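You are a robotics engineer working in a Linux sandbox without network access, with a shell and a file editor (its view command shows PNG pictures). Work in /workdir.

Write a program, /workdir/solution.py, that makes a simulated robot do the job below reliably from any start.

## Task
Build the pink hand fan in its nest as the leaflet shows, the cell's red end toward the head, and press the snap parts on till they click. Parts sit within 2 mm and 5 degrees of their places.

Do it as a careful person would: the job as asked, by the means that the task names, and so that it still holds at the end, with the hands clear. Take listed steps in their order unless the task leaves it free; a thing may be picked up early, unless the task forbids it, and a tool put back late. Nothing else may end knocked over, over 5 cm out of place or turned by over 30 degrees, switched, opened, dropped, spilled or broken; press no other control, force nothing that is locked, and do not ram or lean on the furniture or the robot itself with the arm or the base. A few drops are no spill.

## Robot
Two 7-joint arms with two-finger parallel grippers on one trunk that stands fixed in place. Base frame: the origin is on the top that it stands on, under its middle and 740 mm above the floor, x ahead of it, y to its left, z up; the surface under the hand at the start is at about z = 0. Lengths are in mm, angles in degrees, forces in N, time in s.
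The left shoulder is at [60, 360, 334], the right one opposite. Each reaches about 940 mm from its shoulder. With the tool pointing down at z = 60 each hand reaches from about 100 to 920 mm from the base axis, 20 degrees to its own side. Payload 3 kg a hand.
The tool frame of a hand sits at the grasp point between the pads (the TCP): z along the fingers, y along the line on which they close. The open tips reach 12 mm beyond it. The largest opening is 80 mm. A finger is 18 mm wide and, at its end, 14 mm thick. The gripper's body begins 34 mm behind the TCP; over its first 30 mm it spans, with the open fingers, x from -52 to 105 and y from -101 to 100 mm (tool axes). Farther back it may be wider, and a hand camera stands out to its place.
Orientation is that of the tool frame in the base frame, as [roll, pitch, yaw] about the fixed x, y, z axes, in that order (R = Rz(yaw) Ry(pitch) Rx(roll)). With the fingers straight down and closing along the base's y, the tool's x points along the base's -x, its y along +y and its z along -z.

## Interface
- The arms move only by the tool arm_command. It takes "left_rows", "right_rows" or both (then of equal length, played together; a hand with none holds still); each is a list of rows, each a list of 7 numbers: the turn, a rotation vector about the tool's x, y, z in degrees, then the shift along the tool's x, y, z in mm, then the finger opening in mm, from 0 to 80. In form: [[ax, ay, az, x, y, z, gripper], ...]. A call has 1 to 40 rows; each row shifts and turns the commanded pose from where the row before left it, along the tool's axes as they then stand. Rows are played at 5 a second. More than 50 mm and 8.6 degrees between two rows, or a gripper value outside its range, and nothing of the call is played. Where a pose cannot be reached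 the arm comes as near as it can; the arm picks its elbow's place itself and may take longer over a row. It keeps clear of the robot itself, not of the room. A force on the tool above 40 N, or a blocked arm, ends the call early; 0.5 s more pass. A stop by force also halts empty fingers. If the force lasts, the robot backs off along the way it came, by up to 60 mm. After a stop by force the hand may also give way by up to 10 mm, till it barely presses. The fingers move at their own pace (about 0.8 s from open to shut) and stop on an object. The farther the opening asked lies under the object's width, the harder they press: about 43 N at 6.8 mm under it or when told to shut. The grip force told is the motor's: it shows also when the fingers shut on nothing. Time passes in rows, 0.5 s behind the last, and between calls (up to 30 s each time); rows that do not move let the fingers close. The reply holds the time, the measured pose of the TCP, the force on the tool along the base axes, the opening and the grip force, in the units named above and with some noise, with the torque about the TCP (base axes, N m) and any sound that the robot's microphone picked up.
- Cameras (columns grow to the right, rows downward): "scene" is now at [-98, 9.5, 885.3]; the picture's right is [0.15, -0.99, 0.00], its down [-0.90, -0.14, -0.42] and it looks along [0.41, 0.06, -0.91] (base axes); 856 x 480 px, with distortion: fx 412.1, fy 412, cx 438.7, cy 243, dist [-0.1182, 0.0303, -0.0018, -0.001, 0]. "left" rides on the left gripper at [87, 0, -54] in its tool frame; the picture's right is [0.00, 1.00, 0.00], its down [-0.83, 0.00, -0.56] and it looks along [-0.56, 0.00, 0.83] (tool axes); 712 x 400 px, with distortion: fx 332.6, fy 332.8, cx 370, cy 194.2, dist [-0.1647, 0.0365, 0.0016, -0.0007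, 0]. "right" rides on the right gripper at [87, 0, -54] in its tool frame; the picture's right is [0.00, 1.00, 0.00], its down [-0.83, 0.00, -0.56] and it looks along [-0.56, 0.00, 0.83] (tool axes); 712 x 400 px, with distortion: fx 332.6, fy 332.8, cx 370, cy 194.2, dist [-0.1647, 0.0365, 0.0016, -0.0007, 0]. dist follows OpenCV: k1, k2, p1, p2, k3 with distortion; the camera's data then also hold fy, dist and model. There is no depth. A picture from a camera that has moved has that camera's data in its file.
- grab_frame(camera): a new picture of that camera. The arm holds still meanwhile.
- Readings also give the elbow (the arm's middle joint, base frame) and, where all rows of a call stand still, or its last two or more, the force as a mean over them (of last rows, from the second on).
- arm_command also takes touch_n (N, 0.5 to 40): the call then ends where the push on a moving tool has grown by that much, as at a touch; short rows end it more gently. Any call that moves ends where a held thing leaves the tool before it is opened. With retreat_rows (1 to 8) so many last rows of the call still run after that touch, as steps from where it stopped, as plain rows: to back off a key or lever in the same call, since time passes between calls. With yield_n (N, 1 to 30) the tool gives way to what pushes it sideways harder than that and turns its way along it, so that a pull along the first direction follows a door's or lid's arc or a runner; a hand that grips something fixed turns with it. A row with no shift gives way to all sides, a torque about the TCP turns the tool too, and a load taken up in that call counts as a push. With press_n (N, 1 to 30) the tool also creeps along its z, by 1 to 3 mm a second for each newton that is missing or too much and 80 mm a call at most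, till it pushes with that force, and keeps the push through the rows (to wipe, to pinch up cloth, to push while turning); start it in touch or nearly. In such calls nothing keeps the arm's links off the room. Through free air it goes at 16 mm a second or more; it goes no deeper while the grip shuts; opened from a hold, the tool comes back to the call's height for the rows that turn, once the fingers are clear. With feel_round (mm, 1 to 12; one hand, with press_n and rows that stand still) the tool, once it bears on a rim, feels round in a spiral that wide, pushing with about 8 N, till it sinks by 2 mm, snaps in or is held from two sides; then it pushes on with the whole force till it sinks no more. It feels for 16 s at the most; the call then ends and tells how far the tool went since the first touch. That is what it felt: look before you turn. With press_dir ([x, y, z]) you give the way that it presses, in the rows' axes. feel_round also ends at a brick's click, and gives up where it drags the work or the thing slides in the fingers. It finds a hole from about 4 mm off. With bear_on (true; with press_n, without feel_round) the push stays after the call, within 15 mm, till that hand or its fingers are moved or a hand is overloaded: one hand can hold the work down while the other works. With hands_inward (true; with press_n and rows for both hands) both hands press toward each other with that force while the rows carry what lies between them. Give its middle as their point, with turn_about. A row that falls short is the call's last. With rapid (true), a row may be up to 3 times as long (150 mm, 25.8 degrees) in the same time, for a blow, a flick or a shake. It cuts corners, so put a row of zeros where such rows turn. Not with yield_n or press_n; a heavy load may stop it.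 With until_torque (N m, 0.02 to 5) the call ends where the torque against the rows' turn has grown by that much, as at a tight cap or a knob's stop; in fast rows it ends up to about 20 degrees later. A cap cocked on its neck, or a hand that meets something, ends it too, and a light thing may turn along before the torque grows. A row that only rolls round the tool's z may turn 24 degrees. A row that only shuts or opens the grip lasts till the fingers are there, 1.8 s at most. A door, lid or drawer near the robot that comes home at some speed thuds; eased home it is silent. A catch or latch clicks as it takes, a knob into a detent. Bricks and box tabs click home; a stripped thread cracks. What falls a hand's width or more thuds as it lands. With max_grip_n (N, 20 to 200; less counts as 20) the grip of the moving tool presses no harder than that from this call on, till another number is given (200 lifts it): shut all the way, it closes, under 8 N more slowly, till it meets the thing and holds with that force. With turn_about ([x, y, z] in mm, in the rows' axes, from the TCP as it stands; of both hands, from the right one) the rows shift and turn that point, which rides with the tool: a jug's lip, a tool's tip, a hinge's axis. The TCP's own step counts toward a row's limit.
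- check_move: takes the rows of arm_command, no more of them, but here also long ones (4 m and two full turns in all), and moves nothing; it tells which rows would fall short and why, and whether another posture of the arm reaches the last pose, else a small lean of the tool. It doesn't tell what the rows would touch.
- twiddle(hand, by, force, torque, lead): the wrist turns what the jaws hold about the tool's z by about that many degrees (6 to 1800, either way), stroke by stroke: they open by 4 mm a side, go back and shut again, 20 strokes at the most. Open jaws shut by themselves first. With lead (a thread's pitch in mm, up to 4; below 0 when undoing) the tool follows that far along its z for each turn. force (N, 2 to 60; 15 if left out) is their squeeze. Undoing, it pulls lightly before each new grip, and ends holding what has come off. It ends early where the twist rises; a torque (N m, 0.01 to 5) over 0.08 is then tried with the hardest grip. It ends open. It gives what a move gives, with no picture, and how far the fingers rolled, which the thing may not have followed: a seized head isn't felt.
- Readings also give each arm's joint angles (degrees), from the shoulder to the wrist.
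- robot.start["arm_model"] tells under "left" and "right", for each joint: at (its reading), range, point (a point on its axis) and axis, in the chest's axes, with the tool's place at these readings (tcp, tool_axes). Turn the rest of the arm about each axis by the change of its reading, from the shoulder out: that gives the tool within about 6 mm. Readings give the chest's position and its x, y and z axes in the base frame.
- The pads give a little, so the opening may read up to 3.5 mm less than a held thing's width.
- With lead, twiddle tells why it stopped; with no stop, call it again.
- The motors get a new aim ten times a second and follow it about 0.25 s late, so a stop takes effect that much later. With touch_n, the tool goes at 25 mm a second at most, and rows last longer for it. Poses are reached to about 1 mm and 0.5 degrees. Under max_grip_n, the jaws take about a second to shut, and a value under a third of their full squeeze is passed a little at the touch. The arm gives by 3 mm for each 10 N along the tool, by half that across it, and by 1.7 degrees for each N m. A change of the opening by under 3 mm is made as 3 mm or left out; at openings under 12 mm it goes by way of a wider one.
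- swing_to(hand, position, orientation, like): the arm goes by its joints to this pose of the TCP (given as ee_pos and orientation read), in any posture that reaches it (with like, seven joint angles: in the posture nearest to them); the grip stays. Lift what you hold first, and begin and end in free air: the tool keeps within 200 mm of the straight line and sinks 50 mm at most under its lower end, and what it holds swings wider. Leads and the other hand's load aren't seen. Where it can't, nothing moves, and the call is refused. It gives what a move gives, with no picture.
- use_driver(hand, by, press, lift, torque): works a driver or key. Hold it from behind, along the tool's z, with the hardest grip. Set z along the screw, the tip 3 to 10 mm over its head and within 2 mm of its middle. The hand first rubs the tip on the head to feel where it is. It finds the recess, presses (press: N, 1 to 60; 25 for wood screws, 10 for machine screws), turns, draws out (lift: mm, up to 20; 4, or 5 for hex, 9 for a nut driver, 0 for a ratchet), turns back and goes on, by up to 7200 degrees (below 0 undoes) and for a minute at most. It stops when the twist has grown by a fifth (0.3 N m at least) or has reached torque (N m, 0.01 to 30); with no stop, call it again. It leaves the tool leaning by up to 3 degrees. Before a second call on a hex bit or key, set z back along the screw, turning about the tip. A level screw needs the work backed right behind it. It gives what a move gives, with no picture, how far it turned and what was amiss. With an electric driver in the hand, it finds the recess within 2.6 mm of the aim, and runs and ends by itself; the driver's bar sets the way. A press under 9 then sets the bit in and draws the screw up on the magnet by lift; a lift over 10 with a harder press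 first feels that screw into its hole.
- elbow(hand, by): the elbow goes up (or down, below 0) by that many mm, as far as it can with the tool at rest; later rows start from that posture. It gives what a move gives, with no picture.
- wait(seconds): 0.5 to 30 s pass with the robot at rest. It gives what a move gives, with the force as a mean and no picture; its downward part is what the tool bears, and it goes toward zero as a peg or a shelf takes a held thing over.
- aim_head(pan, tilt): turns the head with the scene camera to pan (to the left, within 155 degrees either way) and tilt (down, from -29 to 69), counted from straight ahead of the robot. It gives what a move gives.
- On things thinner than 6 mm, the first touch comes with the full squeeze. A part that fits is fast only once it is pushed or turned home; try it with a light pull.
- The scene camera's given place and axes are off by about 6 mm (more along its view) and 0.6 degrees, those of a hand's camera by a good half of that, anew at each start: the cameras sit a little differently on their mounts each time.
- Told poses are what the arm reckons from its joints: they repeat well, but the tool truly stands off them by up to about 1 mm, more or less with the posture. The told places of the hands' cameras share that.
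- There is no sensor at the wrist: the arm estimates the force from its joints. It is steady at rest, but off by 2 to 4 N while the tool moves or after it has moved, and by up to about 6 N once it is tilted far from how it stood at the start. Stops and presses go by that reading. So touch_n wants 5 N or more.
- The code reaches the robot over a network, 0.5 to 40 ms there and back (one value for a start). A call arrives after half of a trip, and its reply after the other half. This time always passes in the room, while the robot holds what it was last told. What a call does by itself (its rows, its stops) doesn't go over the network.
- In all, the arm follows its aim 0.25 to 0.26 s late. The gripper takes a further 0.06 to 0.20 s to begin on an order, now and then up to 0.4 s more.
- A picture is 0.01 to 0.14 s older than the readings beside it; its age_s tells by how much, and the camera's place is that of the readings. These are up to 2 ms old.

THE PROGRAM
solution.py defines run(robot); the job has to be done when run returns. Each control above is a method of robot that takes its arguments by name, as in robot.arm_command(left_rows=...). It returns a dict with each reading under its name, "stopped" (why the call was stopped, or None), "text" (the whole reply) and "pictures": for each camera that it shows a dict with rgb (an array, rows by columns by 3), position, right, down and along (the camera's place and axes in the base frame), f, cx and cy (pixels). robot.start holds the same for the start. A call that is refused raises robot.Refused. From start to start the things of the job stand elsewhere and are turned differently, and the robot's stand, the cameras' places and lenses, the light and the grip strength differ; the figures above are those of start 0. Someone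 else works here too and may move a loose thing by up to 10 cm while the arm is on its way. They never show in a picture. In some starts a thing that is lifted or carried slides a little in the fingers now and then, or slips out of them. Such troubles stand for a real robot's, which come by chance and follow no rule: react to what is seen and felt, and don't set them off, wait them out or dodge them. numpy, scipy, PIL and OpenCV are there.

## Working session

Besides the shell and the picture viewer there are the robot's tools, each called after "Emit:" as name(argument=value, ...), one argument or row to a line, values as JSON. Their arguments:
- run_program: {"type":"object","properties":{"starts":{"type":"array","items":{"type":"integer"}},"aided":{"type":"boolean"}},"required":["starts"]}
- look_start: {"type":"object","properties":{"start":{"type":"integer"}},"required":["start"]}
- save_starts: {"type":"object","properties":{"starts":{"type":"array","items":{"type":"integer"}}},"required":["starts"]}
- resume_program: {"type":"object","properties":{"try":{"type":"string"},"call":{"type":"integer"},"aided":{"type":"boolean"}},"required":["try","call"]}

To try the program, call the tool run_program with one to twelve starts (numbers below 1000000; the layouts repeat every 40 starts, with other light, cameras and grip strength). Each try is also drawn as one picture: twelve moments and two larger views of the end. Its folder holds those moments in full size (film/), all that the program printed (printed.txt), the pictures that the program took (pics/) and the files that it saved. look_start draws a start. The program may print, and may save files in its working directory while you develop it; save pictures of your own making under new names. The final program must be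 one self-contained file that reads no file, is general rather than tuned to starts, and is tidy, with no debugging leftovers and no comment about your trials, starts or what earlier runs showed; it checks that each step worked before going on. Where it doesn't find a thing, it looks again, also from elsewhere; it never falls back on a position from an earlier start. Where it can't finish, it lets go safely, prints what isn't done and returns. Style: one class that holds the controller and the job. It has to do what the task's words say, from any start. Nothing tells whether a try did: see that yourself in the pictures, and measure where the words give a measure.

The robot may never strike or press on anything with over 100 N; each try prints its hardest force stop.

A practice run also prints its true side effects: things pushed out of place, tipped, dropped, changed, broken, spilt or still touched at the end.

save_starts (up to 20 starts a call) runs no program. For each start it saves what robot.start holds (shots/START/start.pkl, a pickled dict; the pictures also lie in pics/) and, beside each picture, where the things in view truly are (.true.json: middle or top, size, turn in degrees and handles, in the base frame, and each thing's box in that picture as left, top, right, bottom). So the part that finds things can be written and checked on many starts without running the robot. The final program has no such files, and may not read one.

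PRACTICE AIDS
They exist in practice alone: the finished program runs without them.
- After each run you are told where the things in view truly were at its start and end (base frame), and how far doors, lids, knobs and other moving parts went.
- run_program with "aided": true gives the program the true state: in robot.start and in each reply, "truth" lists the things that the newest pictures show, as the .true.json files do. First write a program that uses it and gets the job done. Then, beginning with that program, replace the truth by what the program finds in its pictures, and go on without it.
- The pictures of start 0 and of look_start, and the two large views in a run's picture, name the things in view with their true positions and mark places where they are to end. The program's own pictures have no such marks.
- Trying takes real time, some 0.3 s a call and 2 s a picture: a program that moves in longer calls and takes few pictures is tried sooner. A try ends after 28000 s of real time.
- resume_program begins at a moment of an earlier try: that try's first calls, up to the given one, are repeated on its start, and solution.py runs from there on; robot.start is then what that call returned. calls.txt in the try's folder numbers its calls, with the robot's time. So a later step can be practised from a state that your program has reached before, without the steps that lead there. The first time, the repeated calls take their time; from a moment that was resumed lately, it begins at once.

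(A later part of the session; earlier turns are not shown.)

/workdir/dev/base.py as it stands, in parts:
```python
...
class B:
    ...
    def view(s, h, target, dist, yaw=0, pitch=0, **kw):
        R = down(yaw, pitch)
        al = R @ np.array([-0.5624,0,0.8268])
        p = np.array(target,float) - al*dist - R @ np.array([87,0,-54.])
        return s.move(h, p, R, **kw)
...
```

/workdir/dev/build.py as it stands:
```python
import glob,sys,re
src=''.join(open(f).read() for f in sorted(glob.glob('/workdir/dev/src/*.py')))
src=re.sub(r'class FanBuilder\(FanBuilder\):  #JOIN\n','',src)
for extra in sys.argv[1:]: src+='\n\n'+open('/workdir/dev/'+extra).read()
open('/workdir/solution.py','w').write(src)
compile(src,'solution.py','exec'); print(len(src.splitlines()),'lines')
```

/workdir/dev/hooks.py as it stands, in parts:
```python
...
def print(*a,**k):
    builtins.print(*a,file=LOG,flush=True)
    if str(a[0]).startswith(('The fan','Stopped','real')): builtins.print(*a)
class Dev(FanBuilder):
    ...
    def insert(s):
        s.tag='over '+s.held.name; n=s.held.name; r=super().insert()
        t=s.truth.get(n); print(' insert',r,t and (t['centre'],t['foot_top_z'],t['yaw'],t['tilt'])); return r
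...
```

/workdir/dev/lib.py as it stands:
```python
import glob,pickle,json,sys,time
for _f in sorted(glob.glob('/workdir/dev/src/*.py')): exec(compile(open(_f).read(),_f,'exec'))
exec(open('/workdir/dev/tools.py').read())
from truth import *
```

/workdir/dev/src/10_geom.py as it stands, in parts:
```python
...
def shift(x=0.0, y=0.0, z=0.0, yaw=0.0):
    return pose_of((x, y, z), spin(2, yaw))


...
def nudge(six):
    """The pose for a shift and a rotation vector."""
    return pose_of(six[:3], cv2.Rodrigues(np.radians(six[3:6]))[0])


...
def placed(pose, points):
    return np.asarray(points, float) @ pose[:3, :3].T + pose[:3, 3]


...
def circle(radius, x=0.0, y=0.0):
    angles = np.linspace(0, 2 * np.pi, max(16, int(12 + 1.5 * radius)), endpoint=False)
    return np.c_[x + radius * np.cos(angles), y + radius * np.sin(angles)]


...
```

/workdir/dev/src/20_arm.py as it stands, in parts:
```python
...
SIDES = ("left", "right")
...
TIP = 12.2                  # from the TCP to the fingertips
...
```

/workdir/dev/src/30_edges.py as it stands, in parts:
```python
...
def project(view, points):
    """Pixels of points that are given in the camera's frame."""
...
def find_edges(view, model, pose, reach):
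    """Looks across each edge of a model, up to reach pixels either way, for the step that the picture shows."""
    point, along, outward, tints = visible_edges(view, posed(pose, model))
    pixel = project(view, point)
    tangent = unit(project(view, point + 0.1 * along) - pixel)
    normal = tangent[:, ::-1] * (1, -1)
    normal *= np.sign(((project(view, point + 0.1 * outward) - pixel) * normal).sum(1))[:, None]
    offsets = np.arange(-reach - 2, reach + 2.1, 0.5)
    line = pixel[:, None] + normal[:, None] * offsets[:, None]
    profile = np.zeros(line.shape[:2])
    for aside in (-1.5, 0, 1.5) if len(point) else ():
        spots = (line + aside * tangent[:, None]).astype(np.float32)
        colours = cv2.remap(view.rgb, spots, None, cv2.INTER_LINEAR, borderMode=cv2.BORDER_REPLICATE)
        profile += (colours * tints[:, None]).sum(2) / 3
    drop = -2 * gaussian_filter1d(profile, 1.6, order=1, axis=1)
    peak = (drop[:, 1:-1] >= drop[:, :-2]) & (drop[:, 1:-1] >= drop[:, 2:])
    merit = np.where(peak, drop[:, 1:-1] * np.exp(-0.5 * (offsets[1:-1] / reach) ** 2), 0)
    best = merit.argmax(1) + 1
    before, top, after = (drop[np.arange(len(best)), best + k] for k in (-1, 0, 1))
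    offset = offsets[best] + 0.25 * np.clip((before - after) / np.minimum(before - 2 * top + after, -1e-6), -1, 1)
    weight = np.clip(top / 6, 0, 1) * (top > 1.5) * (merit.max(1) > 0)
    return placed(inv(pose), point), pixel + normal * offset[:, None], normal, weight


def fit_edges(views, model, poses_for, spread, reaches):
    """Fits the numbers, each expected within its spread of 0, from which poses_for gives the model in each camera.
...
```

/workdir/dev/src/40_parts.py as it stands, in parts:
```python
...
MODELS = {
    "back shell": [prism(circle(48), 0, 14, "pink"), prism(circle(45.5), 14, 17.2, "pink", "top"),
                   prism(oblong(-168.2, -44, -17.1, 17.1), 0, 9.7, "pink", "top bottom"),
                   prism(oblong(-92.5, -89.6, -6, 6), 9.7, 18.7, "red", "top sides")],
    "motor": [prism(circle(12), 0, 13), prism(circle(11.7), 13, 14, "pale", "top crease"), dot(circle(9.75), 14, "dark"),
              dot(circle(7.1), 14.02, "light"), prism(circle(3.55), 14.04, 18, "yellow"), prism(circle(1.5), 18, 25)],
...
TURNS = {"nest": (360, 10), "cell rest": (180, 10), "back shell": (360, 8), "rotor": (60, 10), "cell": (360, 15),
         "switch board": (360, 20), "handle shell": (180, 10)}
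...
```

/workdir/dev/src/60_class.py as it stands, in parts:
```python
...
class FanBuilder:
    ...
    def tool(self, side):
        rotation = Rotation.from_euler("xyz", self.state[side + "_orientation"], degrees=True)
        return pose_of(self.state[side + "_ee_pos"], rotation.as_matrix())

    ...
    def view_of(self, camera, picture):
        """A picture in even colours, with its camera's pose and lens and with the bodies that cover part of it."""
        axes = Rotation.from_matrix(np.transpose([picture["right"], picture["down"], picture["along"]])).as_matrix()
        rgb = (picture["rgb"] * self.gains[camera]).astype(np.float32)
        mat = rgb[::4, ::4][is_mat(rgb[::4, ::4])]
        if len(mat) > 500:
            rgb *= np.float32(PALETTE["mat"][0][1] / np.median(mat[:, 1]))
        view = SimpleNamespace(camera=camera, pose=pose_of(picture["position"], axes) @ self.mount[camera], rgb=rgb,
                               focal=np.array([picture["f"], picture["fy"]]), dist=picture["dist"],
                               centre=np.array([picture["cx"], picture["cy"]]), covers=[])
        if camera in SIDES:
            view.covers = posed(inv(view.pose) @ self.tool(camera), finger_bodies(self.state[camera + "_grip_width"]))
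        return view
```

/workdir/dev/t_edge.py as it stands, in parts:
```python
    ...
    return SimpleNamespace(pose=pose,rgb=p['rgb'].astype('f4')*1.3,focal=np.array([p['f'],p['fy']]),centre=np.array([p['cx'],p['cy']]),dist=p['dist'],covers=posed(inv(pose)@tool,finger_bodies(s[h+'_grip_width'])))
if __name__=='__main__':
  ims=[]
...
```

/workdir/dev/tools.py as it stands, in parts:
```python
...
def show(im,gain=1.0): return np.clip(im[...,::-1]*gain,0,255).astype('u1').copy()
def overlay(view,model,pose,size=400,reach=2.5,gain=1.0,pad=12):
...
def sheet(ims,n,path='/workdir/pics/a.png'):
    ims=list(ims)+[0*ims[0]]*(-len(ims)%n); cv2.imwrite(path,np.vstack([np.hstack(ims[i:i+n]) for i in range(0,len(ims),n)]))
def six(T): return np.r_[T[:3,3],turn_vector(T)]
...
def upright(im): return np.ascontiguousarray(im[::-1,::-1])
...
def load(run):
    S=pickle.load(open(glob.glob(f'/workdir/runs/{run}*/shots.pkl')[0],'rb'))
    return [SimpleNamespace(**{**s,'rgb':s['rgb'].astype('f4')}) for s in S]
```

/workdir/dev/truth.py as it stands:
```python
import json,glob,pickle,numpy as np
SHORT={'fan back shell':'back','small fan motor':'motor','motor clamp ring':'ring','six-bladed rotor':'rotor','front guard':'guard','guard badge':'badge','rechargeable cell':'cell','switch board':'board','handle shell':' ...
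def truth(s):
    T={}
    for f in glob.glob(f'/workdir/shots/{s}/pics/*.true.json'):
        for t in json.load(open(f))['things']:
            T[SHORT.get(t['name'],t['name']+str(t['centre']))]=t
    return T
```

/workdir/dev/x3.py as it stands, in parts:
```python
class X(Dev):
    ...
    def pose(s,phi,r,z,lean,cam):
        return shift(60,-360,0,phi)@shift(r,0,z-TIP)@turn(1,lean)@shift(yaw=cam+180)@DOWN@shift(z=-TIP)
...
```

```bash
cd /workdir
python dev/build.py hooks.py; cut -c1-230 runs/013_start24/log.txt | head -120
```

```text
1356 lines
calib left [ 0.64  0.29  7.65  0.03 -0.43  0.28] [414.45 130.66  -0.08] [0.93 1.   1.2 ] 33.8
calib right [ 1.86 -0.61 -4.09 -0.18 -0.01 -0.14] [413.45 130.07   0.04] [0.98 1.   1.19] 65.7
survey 41 shell(355,278) guard(491,474) rotor(423,-46) badge(217,-256) shell(299,496) rest(289,-36) ring(117,44) motor(167,-114) button(427,-222) cell(199,80) board(307,-254)
 grip cell ('right', 190, 'aside', 34, 90, 10, [73, 17, -1, 144, -31, 18, 11]) 0.5
 fit cell [198.62  80.3   -0.  ] -89 tilt 0 0.7 77
 grip cell ('right', 146, 'aside', 34, 91, 10, [70, 17, 1, 144, -33, 18, 11]) 0.5
 grip switch board ('left', 65, 'aside', 28, -133, 0, [68, 41, 0, 100, 0, 39, -65]) 0.1
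 fit switch board [ 306.16 -253.37    0.  ] -140 tilt 0 0.91 62
 grip switch board ('left', 72, 'aside', 28, -140, 0, [67, 41, 1, 101, -1, 39, -71]) 0.1
===== back shell 55 100.7
 grip back shell ('right', 116, 'direct', 50.3, 7, 0, [70, 43, 0, 97, 0, 40, 63]) 0.1
 fit back shell [359.16 280.32   0.03] 7 tilt 0 0.87 132
 grip back shell ('right', 40, 'direct', 50.3, 7, 0, [70, 43, 0, 97, 0, 40, 63]) 0.1
 gripped [ 0.42  0.41 -0.01  0.   -0.01  0.08] 1.0 47 ('TRUE', [-5.1, -0.0, 3.5], 0, 0)
 take True 70 33.2 30.7
 held [-0.57 -0.01  0.33 -0.05 -0.14  0.03] 0.89 41 ('TRUE', [-4.5, 0.2, 3.3], 0, 0)
 station [-0.03  0.13  0.02 -0.01]
 lower -0.1 [[-0.1, 0.0, -0.0], [-0.4, 0.2, -0.5], [0.3, -0.2, 0.6], [0.5, 0.1, 2.9]] [-0.7  1.2  1.4] 77
 press False -0.1/1 -0.2/6 -0.2/8 -0.3/10 -0.3/17 -0.4/5 [0.54 0.03]
 insert True ([352.0, 130.0, 20.0], [10.0, 30.0], -90.0, 0)
===== motor 87 138.2
 grip motor ('left', 81, 'direct', 40, -75, 0, [76, 19, 1, 139, -1, 21, 3]) 1.1
 fit motor [ 167.69 -115.45    0.  ] 0 tilt 0 0.99 155
 grip motor ('left', 18, 'direct', 40, -75, 0, [76, 20, 1, 139, -1, 21, 3]) 0.6
 gripped [ 0.73  1.56  0.01  0.   -0.   -0.  ] 0.74 90 ('TRUE', [1.0, 0.1, 6.5], 0, -89)
 take True 102 22.8 30.9
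 held [-1.39 -0.8  -0.87 -0.21 -3.08 -0.  ] 0.6 75 ('TRUE', [0.5, -0.4, 6.3], 1, -89)
 station [0.42 0.16 0.59 0.01]
 lower -1.2 [[-0.5, 0.1, -0.5], [0.8, 0.5, 0.6], [-1.1, 0.1, 0.2], [0.4, -0.3, 1.8]] [-2.2  0.1  1.2] 109
 press False -1.3/4 -1.3/7 -1.3/10 -1.3/16 -1.3/2 [ 0.38 -0.32]
 insert True ([414.0, 129.0, 25.0], [13.0, 38.0], -179.0, 0)
===== clamp ring 118 174.5
 grip clamp ring ('right', 573, 'aside', 50, -120, 12, [78, 14, 4, 146, 7, 31, -165]) 0.9
 fit clamp ring [115.56  44.    -0.  ] 0 tilt 0 0.85 102
 grip clamp ring ('right', 457, 'aside', 50, -120, 12, [78, 14, 3, 146, 7, 31, -165]) 0.7
 take True 130 32.9 30.7
 lower 0.1 [[0.2, -0.2, -1.0], [0.4, 0.1, 0.4], [0.4, 0.1, -0.0], [-0.0, 0.1, 8.1]] [0.2 0.7 2.3] 135
 aside clamp ring [ 138.49   55.03 -135.  ]
 grip clamp ring ('right', 55, 'direct', 50, -120, 0, [80, 14, 0, 151, 0, 15, -161]) 0.4
 fit clamp ring [138.74  55.29  -0.  ] 0 tilt 0 0.84 101
 grip clamp ring ('right', 51, 'direct', 50, -120, 0, [80, 14, 0, 151, 0, 15, -161]) 0.4
 gripped [ 0.18  0.02 -0.   -0.    0.    0.  ] 0.88 85 ('TRUE', [-0.2, -0.9, 9.4], 0, 42)
 take True 149 32.9 30.8
 held [ 0.28 -0.12 -0.04 -0.17 -1.16 -0.  ] 0.52 51 ('TRUE', [-0.1, -0.3, 9.1], 0, 42)
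 station [-0.   -0.12  0.09 -0.02]
 lower 1.1 [[0.3, -0.5, 0.2], [-0.3, 0.3, 0.4], [-0.5, 0.4, -0.6], [0.5, 0.2, 4.1]] [-0.7  0.   1.1] 156
 press True 1.0/3 1.0/6 0.9/10 0.9/10 0.5/12 0.5/14 0.4/16 -0.3/19 -0.3/8 [0.3  0.78]
 insert True ([414.0, 131.0, 24.0], [19.0, 29.0], -48.0, 0)
===== rotor 169 241.0
 grip rotor ('right', 14, 'direct', 41, -18, 0, [41, 19, 0, 141, 0, 21, 59]) 0.4
 fit rotor [422.64 -45.41   0.  ] 26 tilt 0 0.78 157
 grip rotor ('right', 15, 'direct', 41, -19, 0, [42, 19, -1, 141, 1, 21, 59]) 0.4
 gripped [ 0.36 -0.06  0.   -0.    0.    0.09] 0.58 67 ('TRUE', [0.7, -0.1, 13.9], 0, 46)
 take True 181 24.1 31.0
 held [ 0.04  0.14 -0.    0.05  0.2   0.06] 0.6 70 ('TRUE', [-0.1, -0.1, 13.6], 0, 46)
 station [ 0.11  0.14 -0.04 -0.04]
 lower 1.0 [[0.1, -0.3, -0.4], [0.5, -0.3, 0.2], [-0.0, 0.3, 0.6], [0.5, 0.6, 4.0]] [-1.4  1.3  2. ] 188
 press True 0.7/3 0.6/6 0.6/7 0.7/10 0.6/12 0.6/14 0.6/17 0.5/18 0.4/21 -0.6/24 -0.6/7 [0.4  1.17]
 insert True ([413.0, 131.0, 37.0], [30.0, 44.0], 150.0, 0)
===== front guard 203 274.0
 grip front guard ('left', 71, 'direct', 44, 30, 0, [-14, 12, 0, 147, 0, 20, 15]) 0.7
 fit front guard [492.64 475.86   0.04] 0 tilt 0 0.88 263
 grip front guard ('left', 14, 'direct', 44, 30, 0, [-15, 12, 0, 147, 0, 20, 15]) 0.4
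 gripped [-0.04 -0.13  0.05 -0.   -0.    0.  ] 0.75 166 ('TRUE', [0.3, -0.1, 21.2], 0, -33)
 take True 217 28.3 31.4
 held [ 0.38  0.77 -0.36  0.06 -0.35 -0.  ] 0.73 161 ('TRUE', [1.2, -0.3, 21.7], 0, -33)
 station [0.21 0.03 0.55 0.02]
 lower 1.0 [[-0.6, 0.2, 0.5], [-0.3, -0.3, -0.2], [1.0, 0.3, -0.1], [-0.1, 0.1, 4.0]] [-2.6  1.   1.4] 225
 press True 0.9/4 0.9/7 0.7/10 0.7/12 0.6/17 0.6/20 -0.5/22 -0.4/5 [-0.05 -0.02]
 insert True ([413.0, 131.0, 40.0], [24.0, 56.0], -123.0, 0)
===== badge 237 312.2
 grip badge ('left', 35, 'direct', 52, -30, 0, [77, 38, -1, 106, 1, 36, 45]) 1.0
  REFUSED swing_to left [ 218. -258.   64.] [ 77.  38.  -1. 106.   1.  36.  45.] it found no way there; nothing moved
  REFUSED swing_to left [ 218. -258.   64.] [ 77.  38.  -1. 106.   1.  36.  45.] it found no way there; nothing moved
  REFUSED swing_to left [ 218. -258.   64.] [ 77.  38.  -1. 106.   1.  36.  45.] it found no way there; nothing moved
  REFUSED swing_to left [ 224. -247.  166.] [ 77.  25.  -2. 109.   1.  45.  45.] it found no way there; nothing moved
  REFUSED swing_to left [ 218. -258.   64.] [ 77.  38.  -1. 106.   1.  36.  45.] it found no way there; nothing moved
  REFUSED swing_to left [ 218. -258.   64.] [ 77.  38.  -1. 106.   1.  36.  45.] it found no way there; nothing moved
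 grip badge ('left', 38, 'direct', 52, -15, 0, [75, 38, 0, 106, 0, 36, 61]) 0.9
 fit badge [ 218.88 -256.52    0.01] 0 tilt 0 0.92 68
 grip badge ('left', 35, 'direct', 52, -15, 0, [75, 37, 1, 107, -1, 36, 61]) 0.5
 gripped [ 0.49  1.13  0.01 -0.   -0.   -0.  ] 0.8 44 ('TRUE', [2.3, 0.2, 10.3], 0, -3)
 take True 254 34.6 30.7
 held [ 1.68  0.06 -1.06  0.82 -1.25  0.  ] 0.75 43 ('TRUE', [1.3, -0.4, 9.5], 0, -3)
 station [ 0.3  -0.09  0.49  0.01]
 lower 0.7 [[0.1, -0.1, -0.9], [0.4, 0.1, 0.4], [-0.4, -0.2, 0.1], [-0.2, -0.1, 3.7]] [-2.7  1.2  1.7] 261
 press True 0.6/4 0.5/7 0.4/13 0.4/14 0.3/17 0.0/19 -0.9/21 -0.8/5 [ 0.04 -0.01]
 insert True ([413.0, 130.0, 53.0], [48.0, 58.0], -93.0, 0)
===== cell 273 352.0
 grip cell ('right', 591, 'aside', 34, 92, 10, [74, 17, -3, 144, -30, 17, 9]) 0.5
 fit cell [198.81  80.42  -0.  ] -89 tilt 0 0.72 79
 grip cell ('right', 545, 'aside', 34, 91, 10, [74, 17, -3, 144, -30, 17, 9]) 0.5
 take False 285 11.2 0.0
 search cell
  swing right [417.  18. 380.] [ 36.  -7.  10. 119.   1.  68.   0.] [ 38.  24. -12.  25. -31. -50.   8.] stopped (right hand): the held thing left the tool; the commanded pose is now the measured one
  STOP 286 swing_to stopped (right hand): the held thing left the tool; the commanded pose is now the measured one
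survey 287 shell(301,494) board(307,-252)
 search -> True
 grip cell None 0.3
 fit cell [201.31  80.09   0.  ] -88 tilt 0 0.98 108
 grip cell ('right', 575, 'aside', 34, 92, 10, [72, 18, 0, 142, -31, 19, 9]) 0.3
 fit cell [201.22  79.91  -0.01] -88 tilt 0 0.72 80
 grip cell ('right', 558, 'aside', 34, 92, 10, [72, 18, 0, 142, -30, 19, 9]) 0.3
 take True 309 16.4 31.2
 lower -0.2 [[-0.2, -0.0, -0.0], [-0.2, 0.1, 0.2], [0.2, -0.6, -0.5], [0.2, 0.5, 7.8]] [ 0.2 -0.3  0.6] 315
 aside cell [ 163.74   80.36 -179.89]
 grip cell ('right', 40, 'direct', 34, -180, 0, [76, 16, 1, 146, -1, 18, -103]) 0.1
 fit cell [162.93  77.44   0.01] -180 tilt 0 1.0 108
 grip cell ('right', 35, 'direct', 34, -180, 0, [76, 16, 1, 146, -1, 18, -103]) 0.1
 gripped [ 0.13 -0.09 -0.   -0.    0.    0.05] 0.96 69 ('TRUE', [-1.1, 0.2, 9.9], 47, 0)
 take True 330 16.4 30.6
 held [-0.63  0.36  0.45  0.01 -0.54 -0.13] 0.94 66 ('TRUE', [-0.2, 0.2, 9.4], 48, 0)
 station [0.14 0.42 0.14 0.01]
 lower 5.8 [[-0.2, 0.0, -0.0], [-0.1, 0.0, -0.2], [0.2, 0.1, 0.5], [-0.3, 0.3, 8.8]] [-1.1  0.5 -1.3] 337
 press True 5.8/-1 5.8/4 5.1/6 5.0/7 3.9/8 0.9/4 0.4/2 [-0.39  0.21]
 insert True ([288.0, 131.0, 24.0], [11.0, 37.0], -90.0, 48)
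===== switch board 348 456.4
 grip switch board ('left', 166, 'direct', 28, -67, 0, [68, 41, 0, 101, 1, 39, 1]) 0.1
 fit switch board [ 306.68 -253.54    0.  ] -140 tilt 0 0.9 62
 grip switch board ('left', 104, 'direct', 28, -140, 0, [67, 41, 1, 101, -1, 39, -71]) 0.1
```

```bash
cd /workdir && cat > /tmp/a.py <<'E'
import sys; sys.path.insert(0,'/workdir/dev')
from lib import *
S=load('013_start24')
ims=[]
for v in S:
    if v.tag.startswith('over'):
        im=upright(show(v.rgb))[60:400,130:560].copy(); cv2.putText(im,v.tag,(5,20),0,0.6,(0,255,255),2); ims.append(im)
print(len(ims)); sheet(ims,4)
E
python /tmp/a.py; cut -c1-230 runs/013_start24/log.txt | tail -n +121
```

```text
12
 fit switch board [ 306.06 -253.43    0.  ] -140 tilt 0 0.93 62
 grip switch board ('left', 83, 'direct', 28, -140, 0, [68, 41, 1, 101, -1, 39, -71]) 0.1
 gripped [-0.  0.  0.  0.  0. -0.] 0.49 18 ('TRUE', [3.0, 0.5, 5.7], 0, 0)
 take True 367 11.2 30.4
 held [-2.58  0.76 -1.07  0.07 -0.82  0.13] 0.71 25 ('TRUE', [3.3, 0.4, 4.8], 0, 0)
 station [ 0.25 -0.12  0.41 -0.  ]
 lower 4.7 [[-0.4, -0.3, -0.3], [0.5, -0.2, 0.6], [-0.1, 0.5, -0.9], [-0.1, 0.7, 7.7]] [-2.8  0.8  1.1] 375
  STOP 376 arm_command stopped in row 3 (left hand): it sank and bears again, or is held from two sides; the commanded pose is now the measured one
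  FEEL time: 495.0|left_ee_pos: [344.5, 131.2, 38.8]|left_orientation: [179.7, 0.0, -179.8]|left_force: [-3.1, 0.4, 2.5]|left_mean force: [-3.19, 0.55, 7.05]|left_wrist_torque: [0.05, -0.13, 0.01]|left_grip_width: 11.2|left_finger
 press False -1.3/4 -1.3/7 -1.2/10 -1.3/14 -1.3/17 -1.2/5 [-2.04  0.55]
 insert True ([341.0, 131.0, 34.0], [24.0, 44.0], -90.0, 0)
===== handle shell 386 503.4
 grip handle shell ('left', 574, 'aside', 50, 50, 26, [-25, 8, -5, 155, -1, 43, 19]) 0.4
  swing left [328. 419.  71.] [ -4.   1.  -8. 165.  -1.  33.  25.] [ 15.  -0. -15.   0.   1.  -0.  -0.] None
 fit handle shell [301.1  497.24   0.01] -131 tilt 0 0.59 47
 grip handle shell ('left', 376, 'direct', 50, -131, 0, [-7, 18, -31, 148, -151, -19, -15]) 0.1
 fit handle shell [301.94 497.95   0.01] -131 tilt 0 0.86 77
 grip handle shell ('left', 347, 'direct', 50, -131, 0, [-5, 18, -32, 148, -149, -19, -17]) 0.1
 gripped [-0.07  0.49  0.   -0.    0.   -0.48] 0.73 27 ('TRUE', [-2.9, -0.4, 7.4], 0, 0)
 take True 403 33.6 31.0
 held [-2.46  0.37 -0.12  0.07 -0.11 -0.05] 0.73 27 ('TRUE', [-0.9, 0.6, 8.1], 0, 0)
 station [ 0.62 -1.04  0.34  0.02]
 lower 17.8 [[-0.7, 0.0, 1.2], [-0.0, 0.1, 1.1], [0.6, -0.1, 5.8]] [-1.8 -0.6  0.2] 409
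  FEEL time: 550.5|left_ee_pos: [303.1, 121.4, 53.0]|left_orientation: [179.4, -0.6, 179.9]|left_force: [-0.4, -0.3, 4.9]|left_mean force: [-2.78, 0.23, 7.79]|left_wrist_torque: [0.0, -0.31, 0.0]|left_grip_width: 33.6|left_finger_
 insert False ([307.0, 130.0, 79.0], [60.0, 98.0], -90.0, 10)
  REFUSED swing_to left [414. -70.  66.] [  51.   27.   -1.  125.    1.   27. -175.] it found no way there; nothing moved
  REFUSED swing_to left [394. -32. 120.] [  56.   14.   -7.  140.  -37.   18. -165.] it found no way there; nothing moved
  REFUSED swing_to left [373.   5. 134.] [  57.    8.  -14.  146.  -79.    9. -155.] it found no way there; nothing moved
 lower 10.6 [[0.4, -0.1, 0.4], [0.1, -0.6, 0.6], [-0.3, 0.7, -0.1], [-0.2, 0.5, 18.6]] [-2.7 -0.1  0.3] 418
 aside handle shell [413.35 -69.34 134.97]
 grip handle shell ('right', 97, 'direct', 50, 135, 0, [39, 17, 1, 145, -1, 18, -95]) 0.1
 fit handle shell [410.57 -65.51   0.01] 135 tilt 0 0.89 80
 grip handle shell ('right', 38, 'direct', 50, 135, 0, [40, 17, 0, 145, 0, 18, -95]) 0.1
 gripped [ 0.01  0.15 -0.   -0.    0.   -0.01] 0.78 35 ('TRUE', [-0.1, 0.6, 6.6], 0, 0)
 take True 435 33.6 31.2
 held [ 0.22  0.15  6.26 -0.01 -0.43  0.13] 0.83 54 ('TRUE', [1.1, 0.0, 12.9], 0, 0)
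 station [0.25 0.17 0.15 0.  ]
 lower 7.2 [[-0.3, 0.1, -0.7], [0.0, 0.5, 0.9], [0.1, -0.4, -0.9], [0.4, -0.3, 10.2]] [-1.3 -0.1  1.3] 443
  FEEL time: 626.4|left_ee_pos: [347.2, 360.0, 669.9]|left_orientation: [179.9, 0.2, 180.0]|left_force: [-2.6, 0.7, 1.0]|left_mean force: [-2.56, 0.71, 1.05]|left_wrist_torque: [-0.22, -0.09, 0.09]|left_grip_width: 47.6|left_finge
 insert False ([302.0, 123.0, 67.0], [59.0, 76.0], -90.0, 0)
 lower 6.0 [[-0.2, 0.8, 0.2], [0.6, -0.2, 0.1], [-0.4, -0.0, -0.4], [-0.3, -0.1, 14.0]] [-0.4  0.4  0.1] 450
 aside handle shell [163.22 129.69  45.28]
 grip handle shell ('right', 12, 'direct', 50, 45, 0, [78, 21, 0, 137, 0, 22, 33]) 0.1
 fit handle shell [163.07 129.82   0.01] 45 tilt 0 0.87 78
 grip handle shell ('right', 11, 'direct', 50, 45, 0, [78, 21, 0, 137, 0, 22, 33]) 0.1
 gripped [-0.29  0.41  0.01 -0.    0.    0.  ] 0.79 37 ('TRUE', [0.7, 0.4, 7.4], 0, 0)
 take True 464 33.6 30.6
 held [ 0.14 -0.02  0.24  0.02 -0.23 -0.05] 0.79 37 ('TRUE', [0.5, -0.4, 8.0], 0, 0)
 station [0.11 0.23 0.07 0.  ]
 lower 0.9 [[-0.1, 0.5, -0.7], [0.1, 0.4, 0.2], [0.3, -0.9, 0.5], [0.5, 0.3, 3.9]] [0.1 0.2 0.7] 471
 press True 0.9/2 0.9/4 0.8/7 0.7/11 0.9/13 0.8/15 0.8/18 0.7/20 -0.2/22 -0.1/8 [0.58 0.35]
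 insert True ([305.0, 130.0, 29.0], [20.0, 38.0], -90.0, 0)
===== push button 485 670.6
 grip push button ('right', 21, 'direct', 31, -45, 0, [22, 11, -1, 157, 1, 12, 65]) 1.2
 fit push button [ 426.12 -221.94    0.  ] 0 tilt 0 0.96 46
 grip push button ('right', 21, 'direct', 31, -45, 0, [22, 11, -1, 157, 1, 12, 65]) 0.7
 gripped [ 0.05  0.13  0.    0.   -0.    0.  ] 1.0 21 ('TRUE', [-0.1, 0.2, 9.8], 0, -81)
 take True 497 13.6 30.6
 held [ 1.07 -0.07  0.73  0.    0.57 -0.  ] 0.36 8 ('TRUE', [0.0, 0.2, 9.7], 0, -81)
 station [-0.11  0.12  0.24 -0.02]
 lower 1.3 [[0.2, 0.6, 0.2], [-0.4, -0.3, -0.5], [0.7, -0.7, -0.0], [-0.1, 1.0, 4.3]] [-0.4 -0.8  0.3] 504
 press True 1.3/2 1.2/4 1.2/5 1.0/11 0.9/13 -0.1/14 -0.0/5 [0.18 0.95]
 insert True ([345.0, 131.0, 43.0], [38.0, 47.0], -171.0, 0)
The fan is built.
real 645 cpu 64
```

View /workdir/pics/a.png

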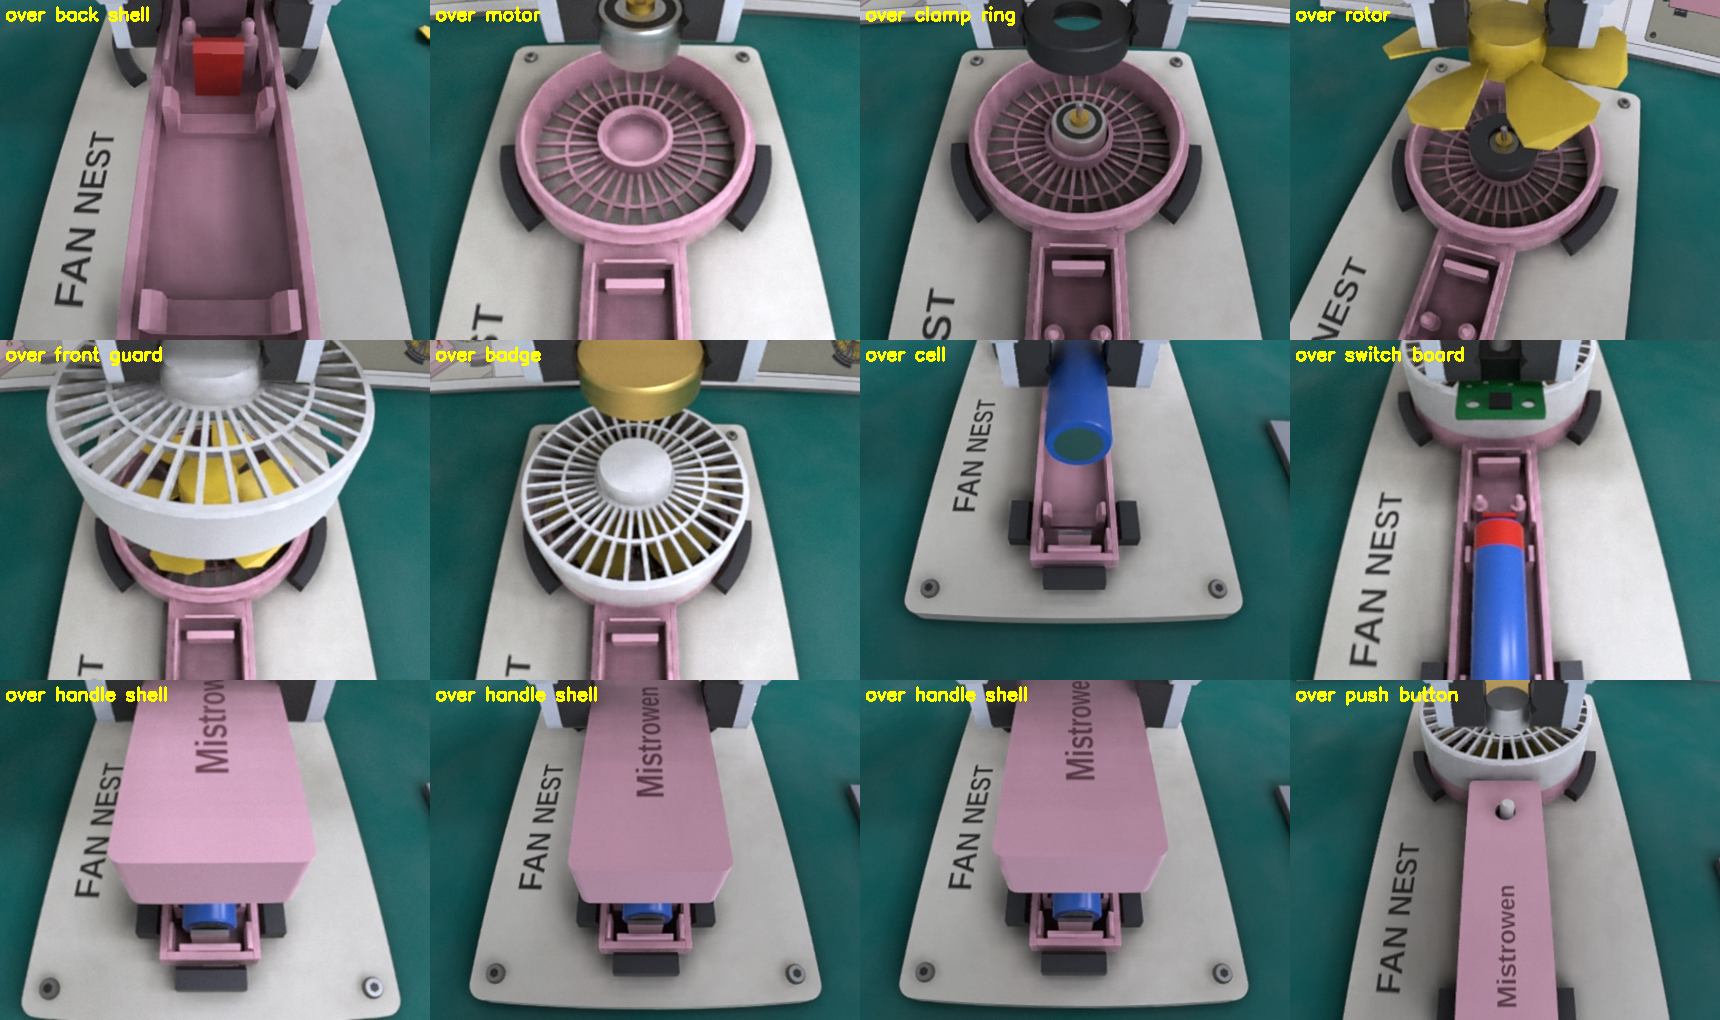

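```bash
cd /workdir && python - <<'E'
import re
p='dev/src/30_edges.py'; s=open(p).read()
old=s[s.index("    profile = np.zeros(line.shape[:2])"):s.index("    peak = (drop")]
new='''    profile = np.zeros(line.shape[:2] + (3,))
    for aside in (-1.5, 0, 1.5) if len(point) else ():
        spots = (line + aside * tangent[:, None]).astype(np.float32)
        profile += cv2.remap(view.rgb, spots, None, cv2.INTER_LINEAR, borderMode=cv2.BORDER_REPLICATE) / 3
    fall = -2 * gaussian_filter1d(profile, 1.6, order=1, axis=1)
    drop = 0.6 * norm(fall, axis=2) if view.busy else (fall * tints[:, None]).sum(2)
'''
s=s.replace(old,new); open(p,'w').write(s)
p='dev/src/60_class.py'; s=open(p).read()
s=s.replace('covers=[])','covers=[], busy=False)'); open(p,'w').write(s)
p='dev/tools.py'; s=open(p).read()
s=s.replace("covers=[])","covers=[],busy=False)").replace("SimpleNamespace(**{**s,","SimpleNamespace(**{'busy':False,**s,"); open(p,'w').write(s)
E
cat > dev/t_held.py <<'E'
import sys; sys.path.insert(0,'/workdir/dev')
from lib import *
def fit_in_hand(v,name,before,starts,spread,reaches=(7,4,2.5,2.5)):
    cam=inv(v.pose)@v.tool; G=shift(z=TIP-3); out=[]
    for dx,dz in starts:
        b=shift(dx,0,dz)@before
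        s,share,count=fit_edges([v],MODELS[name],lambda s:[cam@G@nudge(s)@inv(G)@b],spread,reaches)
        out.append((count,share,G@nudge(s)@inv(G)@b))
    return out
if __name__=='__main__':
  rows={}
  for run in sys.argv[1:]:
    S=load(run); ims=[]
    for v in S:
        k,_,name=v.tag.partition(' ')
        if k not in('gripped','over') or not v.held: continue
        before=v.held['pose']
        if k=='gripped': base=before.copy(); line=f'{run[-7:]} '
        else: line+='\n         '
        for busy in ((False,True) if k=='gripped' else (True,)):
            v.busy=busy
            o=fit_in_hand(v,name,base,[(dx,dz) for dx in(-3,0,3) for dz in (0,3,6)],[1.5,0.3,1.5,0.2,0.7,0.5 if name in TURNS else 0.01])
            c,sh,p=max(o,key=lambda t:t[0]); d=six(shift(z=3-TIP)@p@inv(base)@shift(z=TIP-3))
            alt=max([t[0] for t in o if norm(t[2][:3,3]-p[:3,3])>1.5]+[0])
            line+=f' {k[0]}{"B" if busy else " "} [{d[0]:5.1f}{d[1]:5.1f}{d[2]:5.1f} p{d[4]:4.1f}] {sh:.2f} {c:3d}/{alt:3d}'
        if k=='over': rows.setdefault(name,[]).append(line.replace('\n         ','')); line=f'{run[-7:]} '+' '*78
  for n,l in rows.items(): print(n); print('\n'.join(l))
E
python dev/t_held.py 012 013_start24 013_start20 013_start22 013_start25
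```

```text
back shell
012  g  [ -0.1  0.3 -0.7 p-0.3] 0.91  43/  0 gB [  0.9  0.2  0.1 p-0.0] 1.00  47/ 43 oB [ -2.1 -0.3  0.2 p-0.4] 0.93  42/ 35
start24  g  [ -0.5  0.3 -0.1 p-0.2] 0.98  46/  0 gB [  0.8  0.3  0.3 p-0.1] 0.98  46/ 45 oB [  0.8  0.4 -0.0 p-0.6] 0.98  46/ 39
start20  g  [ -0.6 -0.1 -0.4 p-0.4] 1.00  45/  0 gB [  0.5 -0.1  0.1 p-0.2] 1.00  45/ 36 oB [  0.3  0.0 -0.2 p-1.2] 0.93  42/ 35
start22  g  [ -0.2  0.1 -0.3 p-0.2] 1.00  47/  0 gB [  1.1  0.1 -0.1 p-0.2] 1.00  45/ 38 oB [  0.5  0.1 -0.4 p-1.0] 0.91  41/ 37
start25  g  [ -0.7  0.1  0.1 p-0.2] 0.98  44/  0 gB [  0.7  0.1  0.3 p-0.2] 1.00  45/ 43 oB [  1.1  0.2  9.2 p-0.2] 0.82  37/ 35
motor
012  g  [  0.4  0.6 -0.4 p-0.0] 0.81  61/ 59 gB [  0.3  0.6 -0.3 p-0.1] 0.70  52/ 50 oB [  3.7  0.2  9.0 p-1.0] 0.41  38/ 37
start24  g  [  0.1  1.6 -0.6 p 0.0] 0.89 109/ 22 gB [  0.4  1.5 -0.8 p 0.2] 0.83 101/ 72 oB [ -1.1  0.7 -1.5 p-0.0] 0.59  73/ 42
start22  g  [  0.7 -0.1 -0.3 p 0.1] 0.78  97/ 91 gB [ -0.7 -0.1  0.5 p 0.1] 0.75  92/ 47 oB [  0.7  0.0 -0.9 p 0.6] 0.60  74/ 59
clamp ring
012  g  [ -0.0  1.1  0.2 p 0.2] 0.88  76/ 12 gB [ -0.2  1.1  0.3 p 0.0] 0.88  76/ 22 oB [ -1.0 -0.2  0.4 p 0.5] 0.65  54/ 52
start24  g  [ -0.3  0.0  0.1 p 0.1] 0.88  85/ 17 gB [ -0.3  0.0  0.1 p 0.2] 1.00  97/ 34 oB [ -1.2  0.0  0.4 p 0.2] 0.80  78/ 43
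start22  g  [ -0.2  0.3  0.2 p 0.2] 0.88  84/ 10 gB [ -0.2  0.4  0.3 p 0.3] 1.00  96/ 29 oB [ -1.3 -0.7  1.7 p-0.4] 0.72  68/ 57
rotor
012  g  [ -0.2  0.7 -0.1 p 0.5] 0.65  64/ 16 gB [ -0.3  0.8 -0.1 p 0.6] 0.65  64/ 26 oB [ -0.4  0.3  0.0 p 0.8] 0.68  67/ 33
start24  g  [ -0.2  0.2 -0.1 p 0.1] 0.60  70/ 14 gB [ -0.3  0.3 -0.1 p 0.5] 0.69  79/ 43 oB [ -0.2  0.4 -0.1 p 0.3] 0.55  64/ 35
start22  g  [  0.3 -0.8 -0.5 p-0.1] 0.59  67/ 19 gB [  0.2 -0.8 -0.4 p 0.2] 0.56  64/ 20 oB [  0.3 -0.7  0.6 p 0.5] 0.63  72/ 36
front guard
012  g  [ -0.2 -0.3 -0.3 p-0.2] 0.82 167/ 55 gB [ -0.2 -0.3 -0.4 p-0.1] 0.90 183/ 61 oB [ -0.2  0.1 -0.2 p-0.1] 0.84 171/ 72
start24  g  [  0.2 -0.1 -0.4 p-0.2] 0.76 168/ 53 gB [  0.2 -0.1 -0.5 p-0.3] 0.88 194/ 71 oB [  0.4  0.6 -0.1 p 0.1] 0.77 170/ 76
badge
012  g  [  3.9  0.1 -1.4 p-1.5] 0.89  41/ 37 gB [  3.8  0.1 -1.3 p-1.5] 0.87  40/ 37 oB [  0.3  0.6  0.6 p 0.3] 0.90  38/ 34
start24  g  [  3.3  1.2 -1.7 p-1.8] 0.88  52/ 46 gB [  3.3  1.2 -1.7 p-1.8] 0.90  53/ 51 oB [ -1.5  0.7  0.0 p 0.2] 0.83  45/ 45
cell
012  g  [ -0.3  0.3  0.2 p-0.0] 1.00  54/ 22 gB [ -0.2  0.2  0.1 p-0.0] 0.87  47/ 34 oB [ -1.2  0.4  0.7 p-0.3] 0.94  49/ 35
start24  g  [ -0.1 -0.1 -0.1 p 0.2] 0.99  71/  0 gB [  0.2 -0.1 -0.3 p 0.4] 0.99  71/ 53 oB [ -0.8  0.3  0.5 p-0.6] 0.82  58/ 46
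switch board
012  g  [  0.3  0.2 -0.7 p-0.4] 1.00  24/ 15 gB [ -0.1  0.2 -0.1 p-0.4] 0.96  23/ 16 oB [ -0.6 -0.1  0.4 p-0.4] 1.00  23/ 15
start24  g  [  1.2  0.4 -1.7 p-0.6] 0.78  28/ 14 gB [ -1.5  0.4 -0.4 p-0.1] 0.61  22/ 22 oB [ -2.6  0.8 -0.9 p-0.5] 0.86  32/ 17
handle shell
012  g  [ -2.4 -0.4  0.9 p 0.8] 0.88  50/ 47 gB [ -2.5 -0.4  1.0 p 0.6] 0.88  50/ 47 oB [ -0.5  0.2  1.0 p-0.1] 0.82  47/ 45
start24  g  [ -1.9  0.5 -0.1 p-0.0] 0.79  30/ 27 gB [ -1.9  0.5  0.3 p 0.2] 0.82  31/ 28 oB [ -2.4  0.8  0.0 p 0.1] 0.79  30/ 24
start24  g  [ -2.0  0.1  0.5 p 0.7] 0.80  37/ 36 gB [ -2.0  0.1  0.6 p 0.5] 0.81  38/ 38 oB [ -1.7  0.2  6.7 p 0.1] 0.80  52/ 51
start24  g  [ -1.7  0.3  0.4 p 0.7] 0.80  39/ 37 gB [ -1.8  0.3  0.5 p 0.5] 0.84  41/ 38 oB [ -1.5  0.4  0.7 p 0.4] 0.84  41/ 37
push button
012  g  [  0.5  0.0 -0.4 p-0.5] 1.00   8/  4 gB [  0.5  0.0 -0.4 p-0.5] 1.00   8/  5 oB [  5.1  0.2 -2.8 p-0.4] 0.88  14/ 13
start24  g  [  1.2  0.1 -1.0 p-0.0] 1.00  22/  7 gB [  0.6  0.1 -0.5 p-0.6] 1.00  22/  7 oB [  5.4  0.3 -3.3 p-0.6] 0.84  21/ 18
```

```bash
cd /workdir && cat > /tmp/a.py <<'E'
import sys; sys.path.insert(0,'/workdir/dev')
from lib import *
S=load('013_start24')
ims=[]
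for v in S:
    k,_,name=v.tag.partition(' ')
    if k in('gripped','over') and name in('switch board','handle shell','push button','badge','motor') and len(ims)<14:
        if k=='gripped': base=v.held['pose']
        v.busy=k=='over'
        im=overlay(v,MODELS[name],v.tool@base,size=420,pad=16); cv2.putText(im,v.tag,(5,20),0,0.6,(0,255,255),2); ims.append(im)
print(len(ims)); sheet(ims[:8]+ims[10:],4)
E
python /tmp/a.py
```

```text
14
```

View /workdir/pics/a.png

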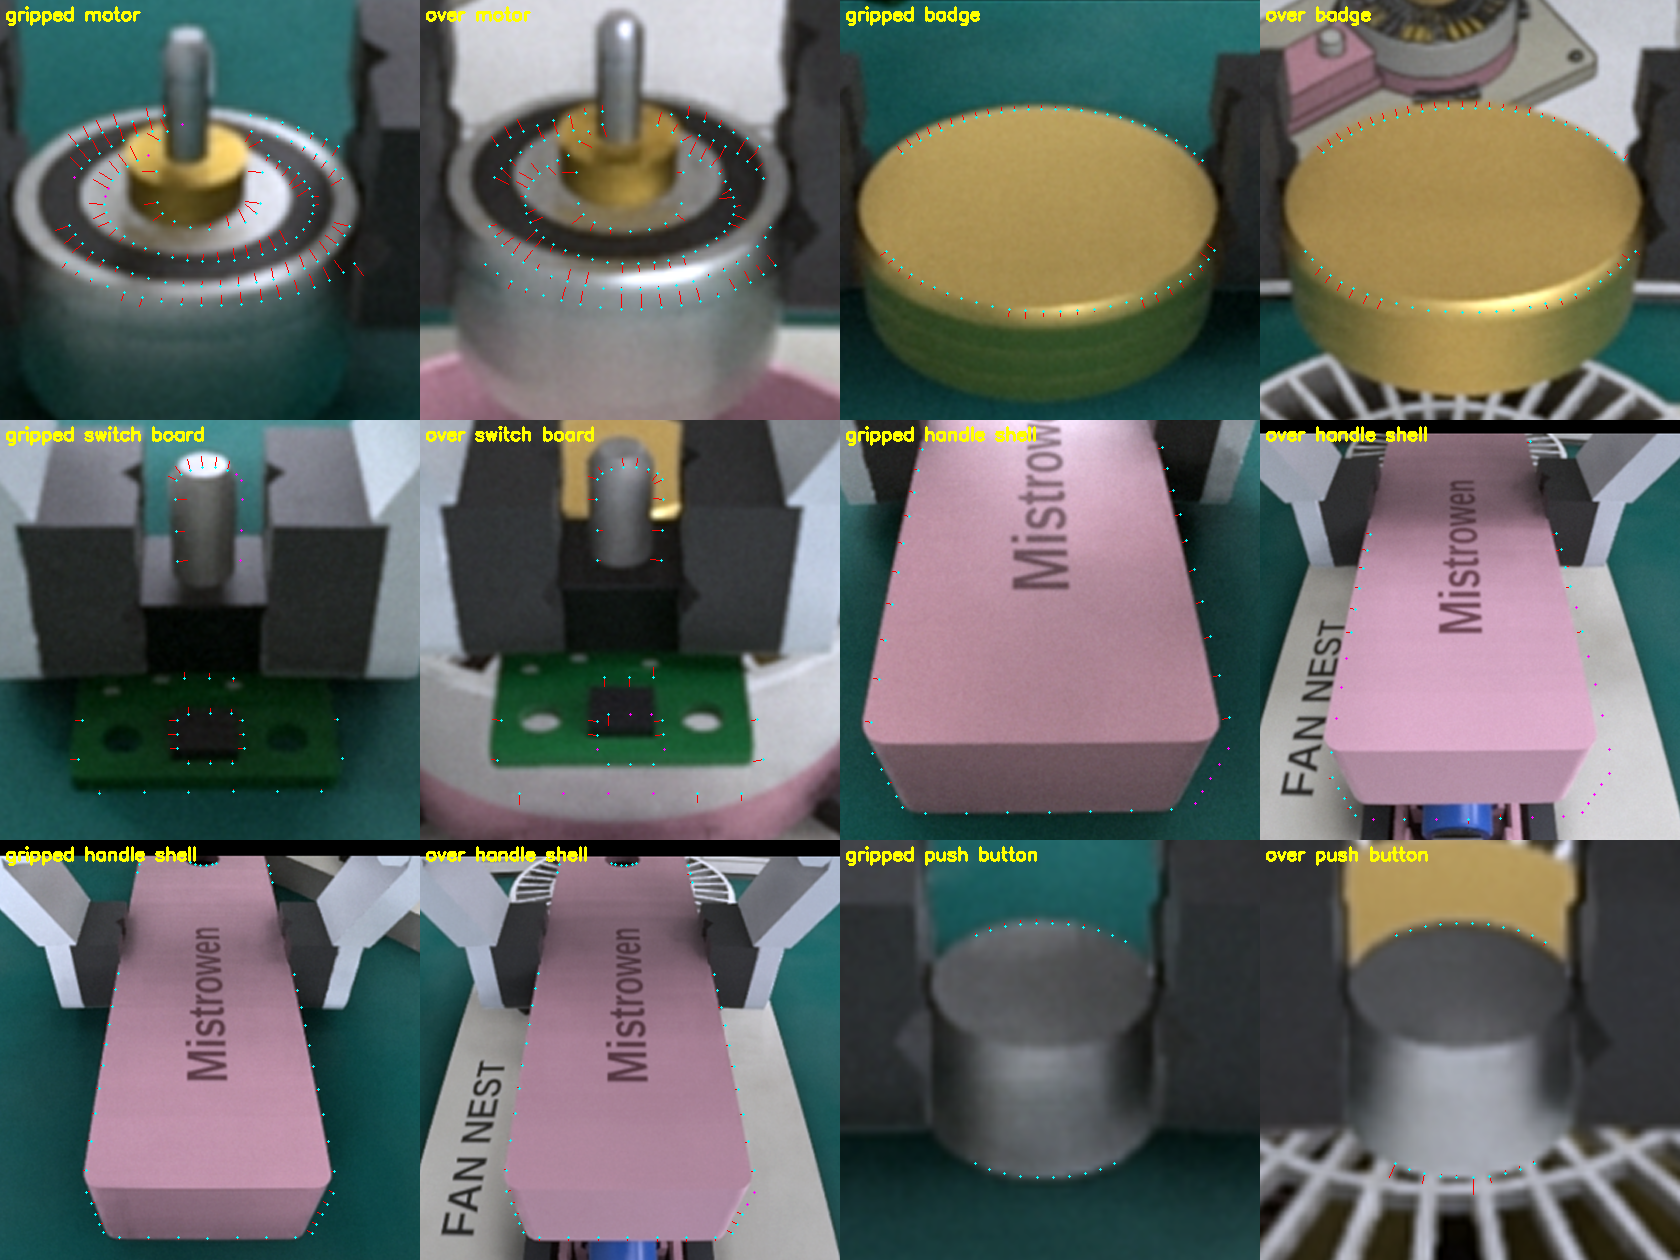

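```bash
cd /workdir && cat > /tmp/a.py <<'E'
import sys; sys.path.insert(0,'/workdir/dev')
from lib import *
S=load('013_start24')
for side in SIDES:
    X=np.array([six(inv(v.tool)@v.pose@inv(v.mount)) for v in S if v.camera==side]); print(side,X.mean(0),X.std(0),np.abs(X-X.mean(0)).max(0))
ims=[]
for v in S:
    k,_,name=v.tag.partition(' ')
    if k in('gripped','over') and v.camera=='left' and name in('motor','badge','switch board'):
        im=show(v.rgb); cam=inv(v.pose)@v.tool
        sc=3; c=project(v,placed(cam,(0,0,0)))
        M=np.array([[-sc,0,420+sc*c[0]],[0,-sc,150+sc*c[1]]]); im=cv2.warpAffine(im,M,(840,330),flags=cv2.INTER_CUBIC)
        for y in (0,v.w/2,-v.w/2,v.w/2+14,-v.w/2-14):
            q=project(v,placed(cam,[(9,y,z) for z in (-6,0,6,12.2)]))
            for u in q: cv2.circle(im,tuple(int(round(t)) for t in M@[u[0],u[1],1]),2,(0,0,255),-1)
        cv2.putText(im,v.tag,(5,20),0,0.6,(0,255,255),2); ims.append(im)
sheet(ims,2)
E
python /tmp/a.py
```

```text
left [ 86.21   0.52 -53.72 -26.81 -26.83  87.03] [1.13 0.66 0.19 0.06 0.07 0.04] [2.01 1.86 0.69 0.14 0.15 0.09]
right [ 86.62   0.16 -52.45 -26.79 -26.84  87.03] [0.24 0.24 0.14 0.07 0.07 0.04] [0.61 0.53 0.35 0.16 0.18 0.08]
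```

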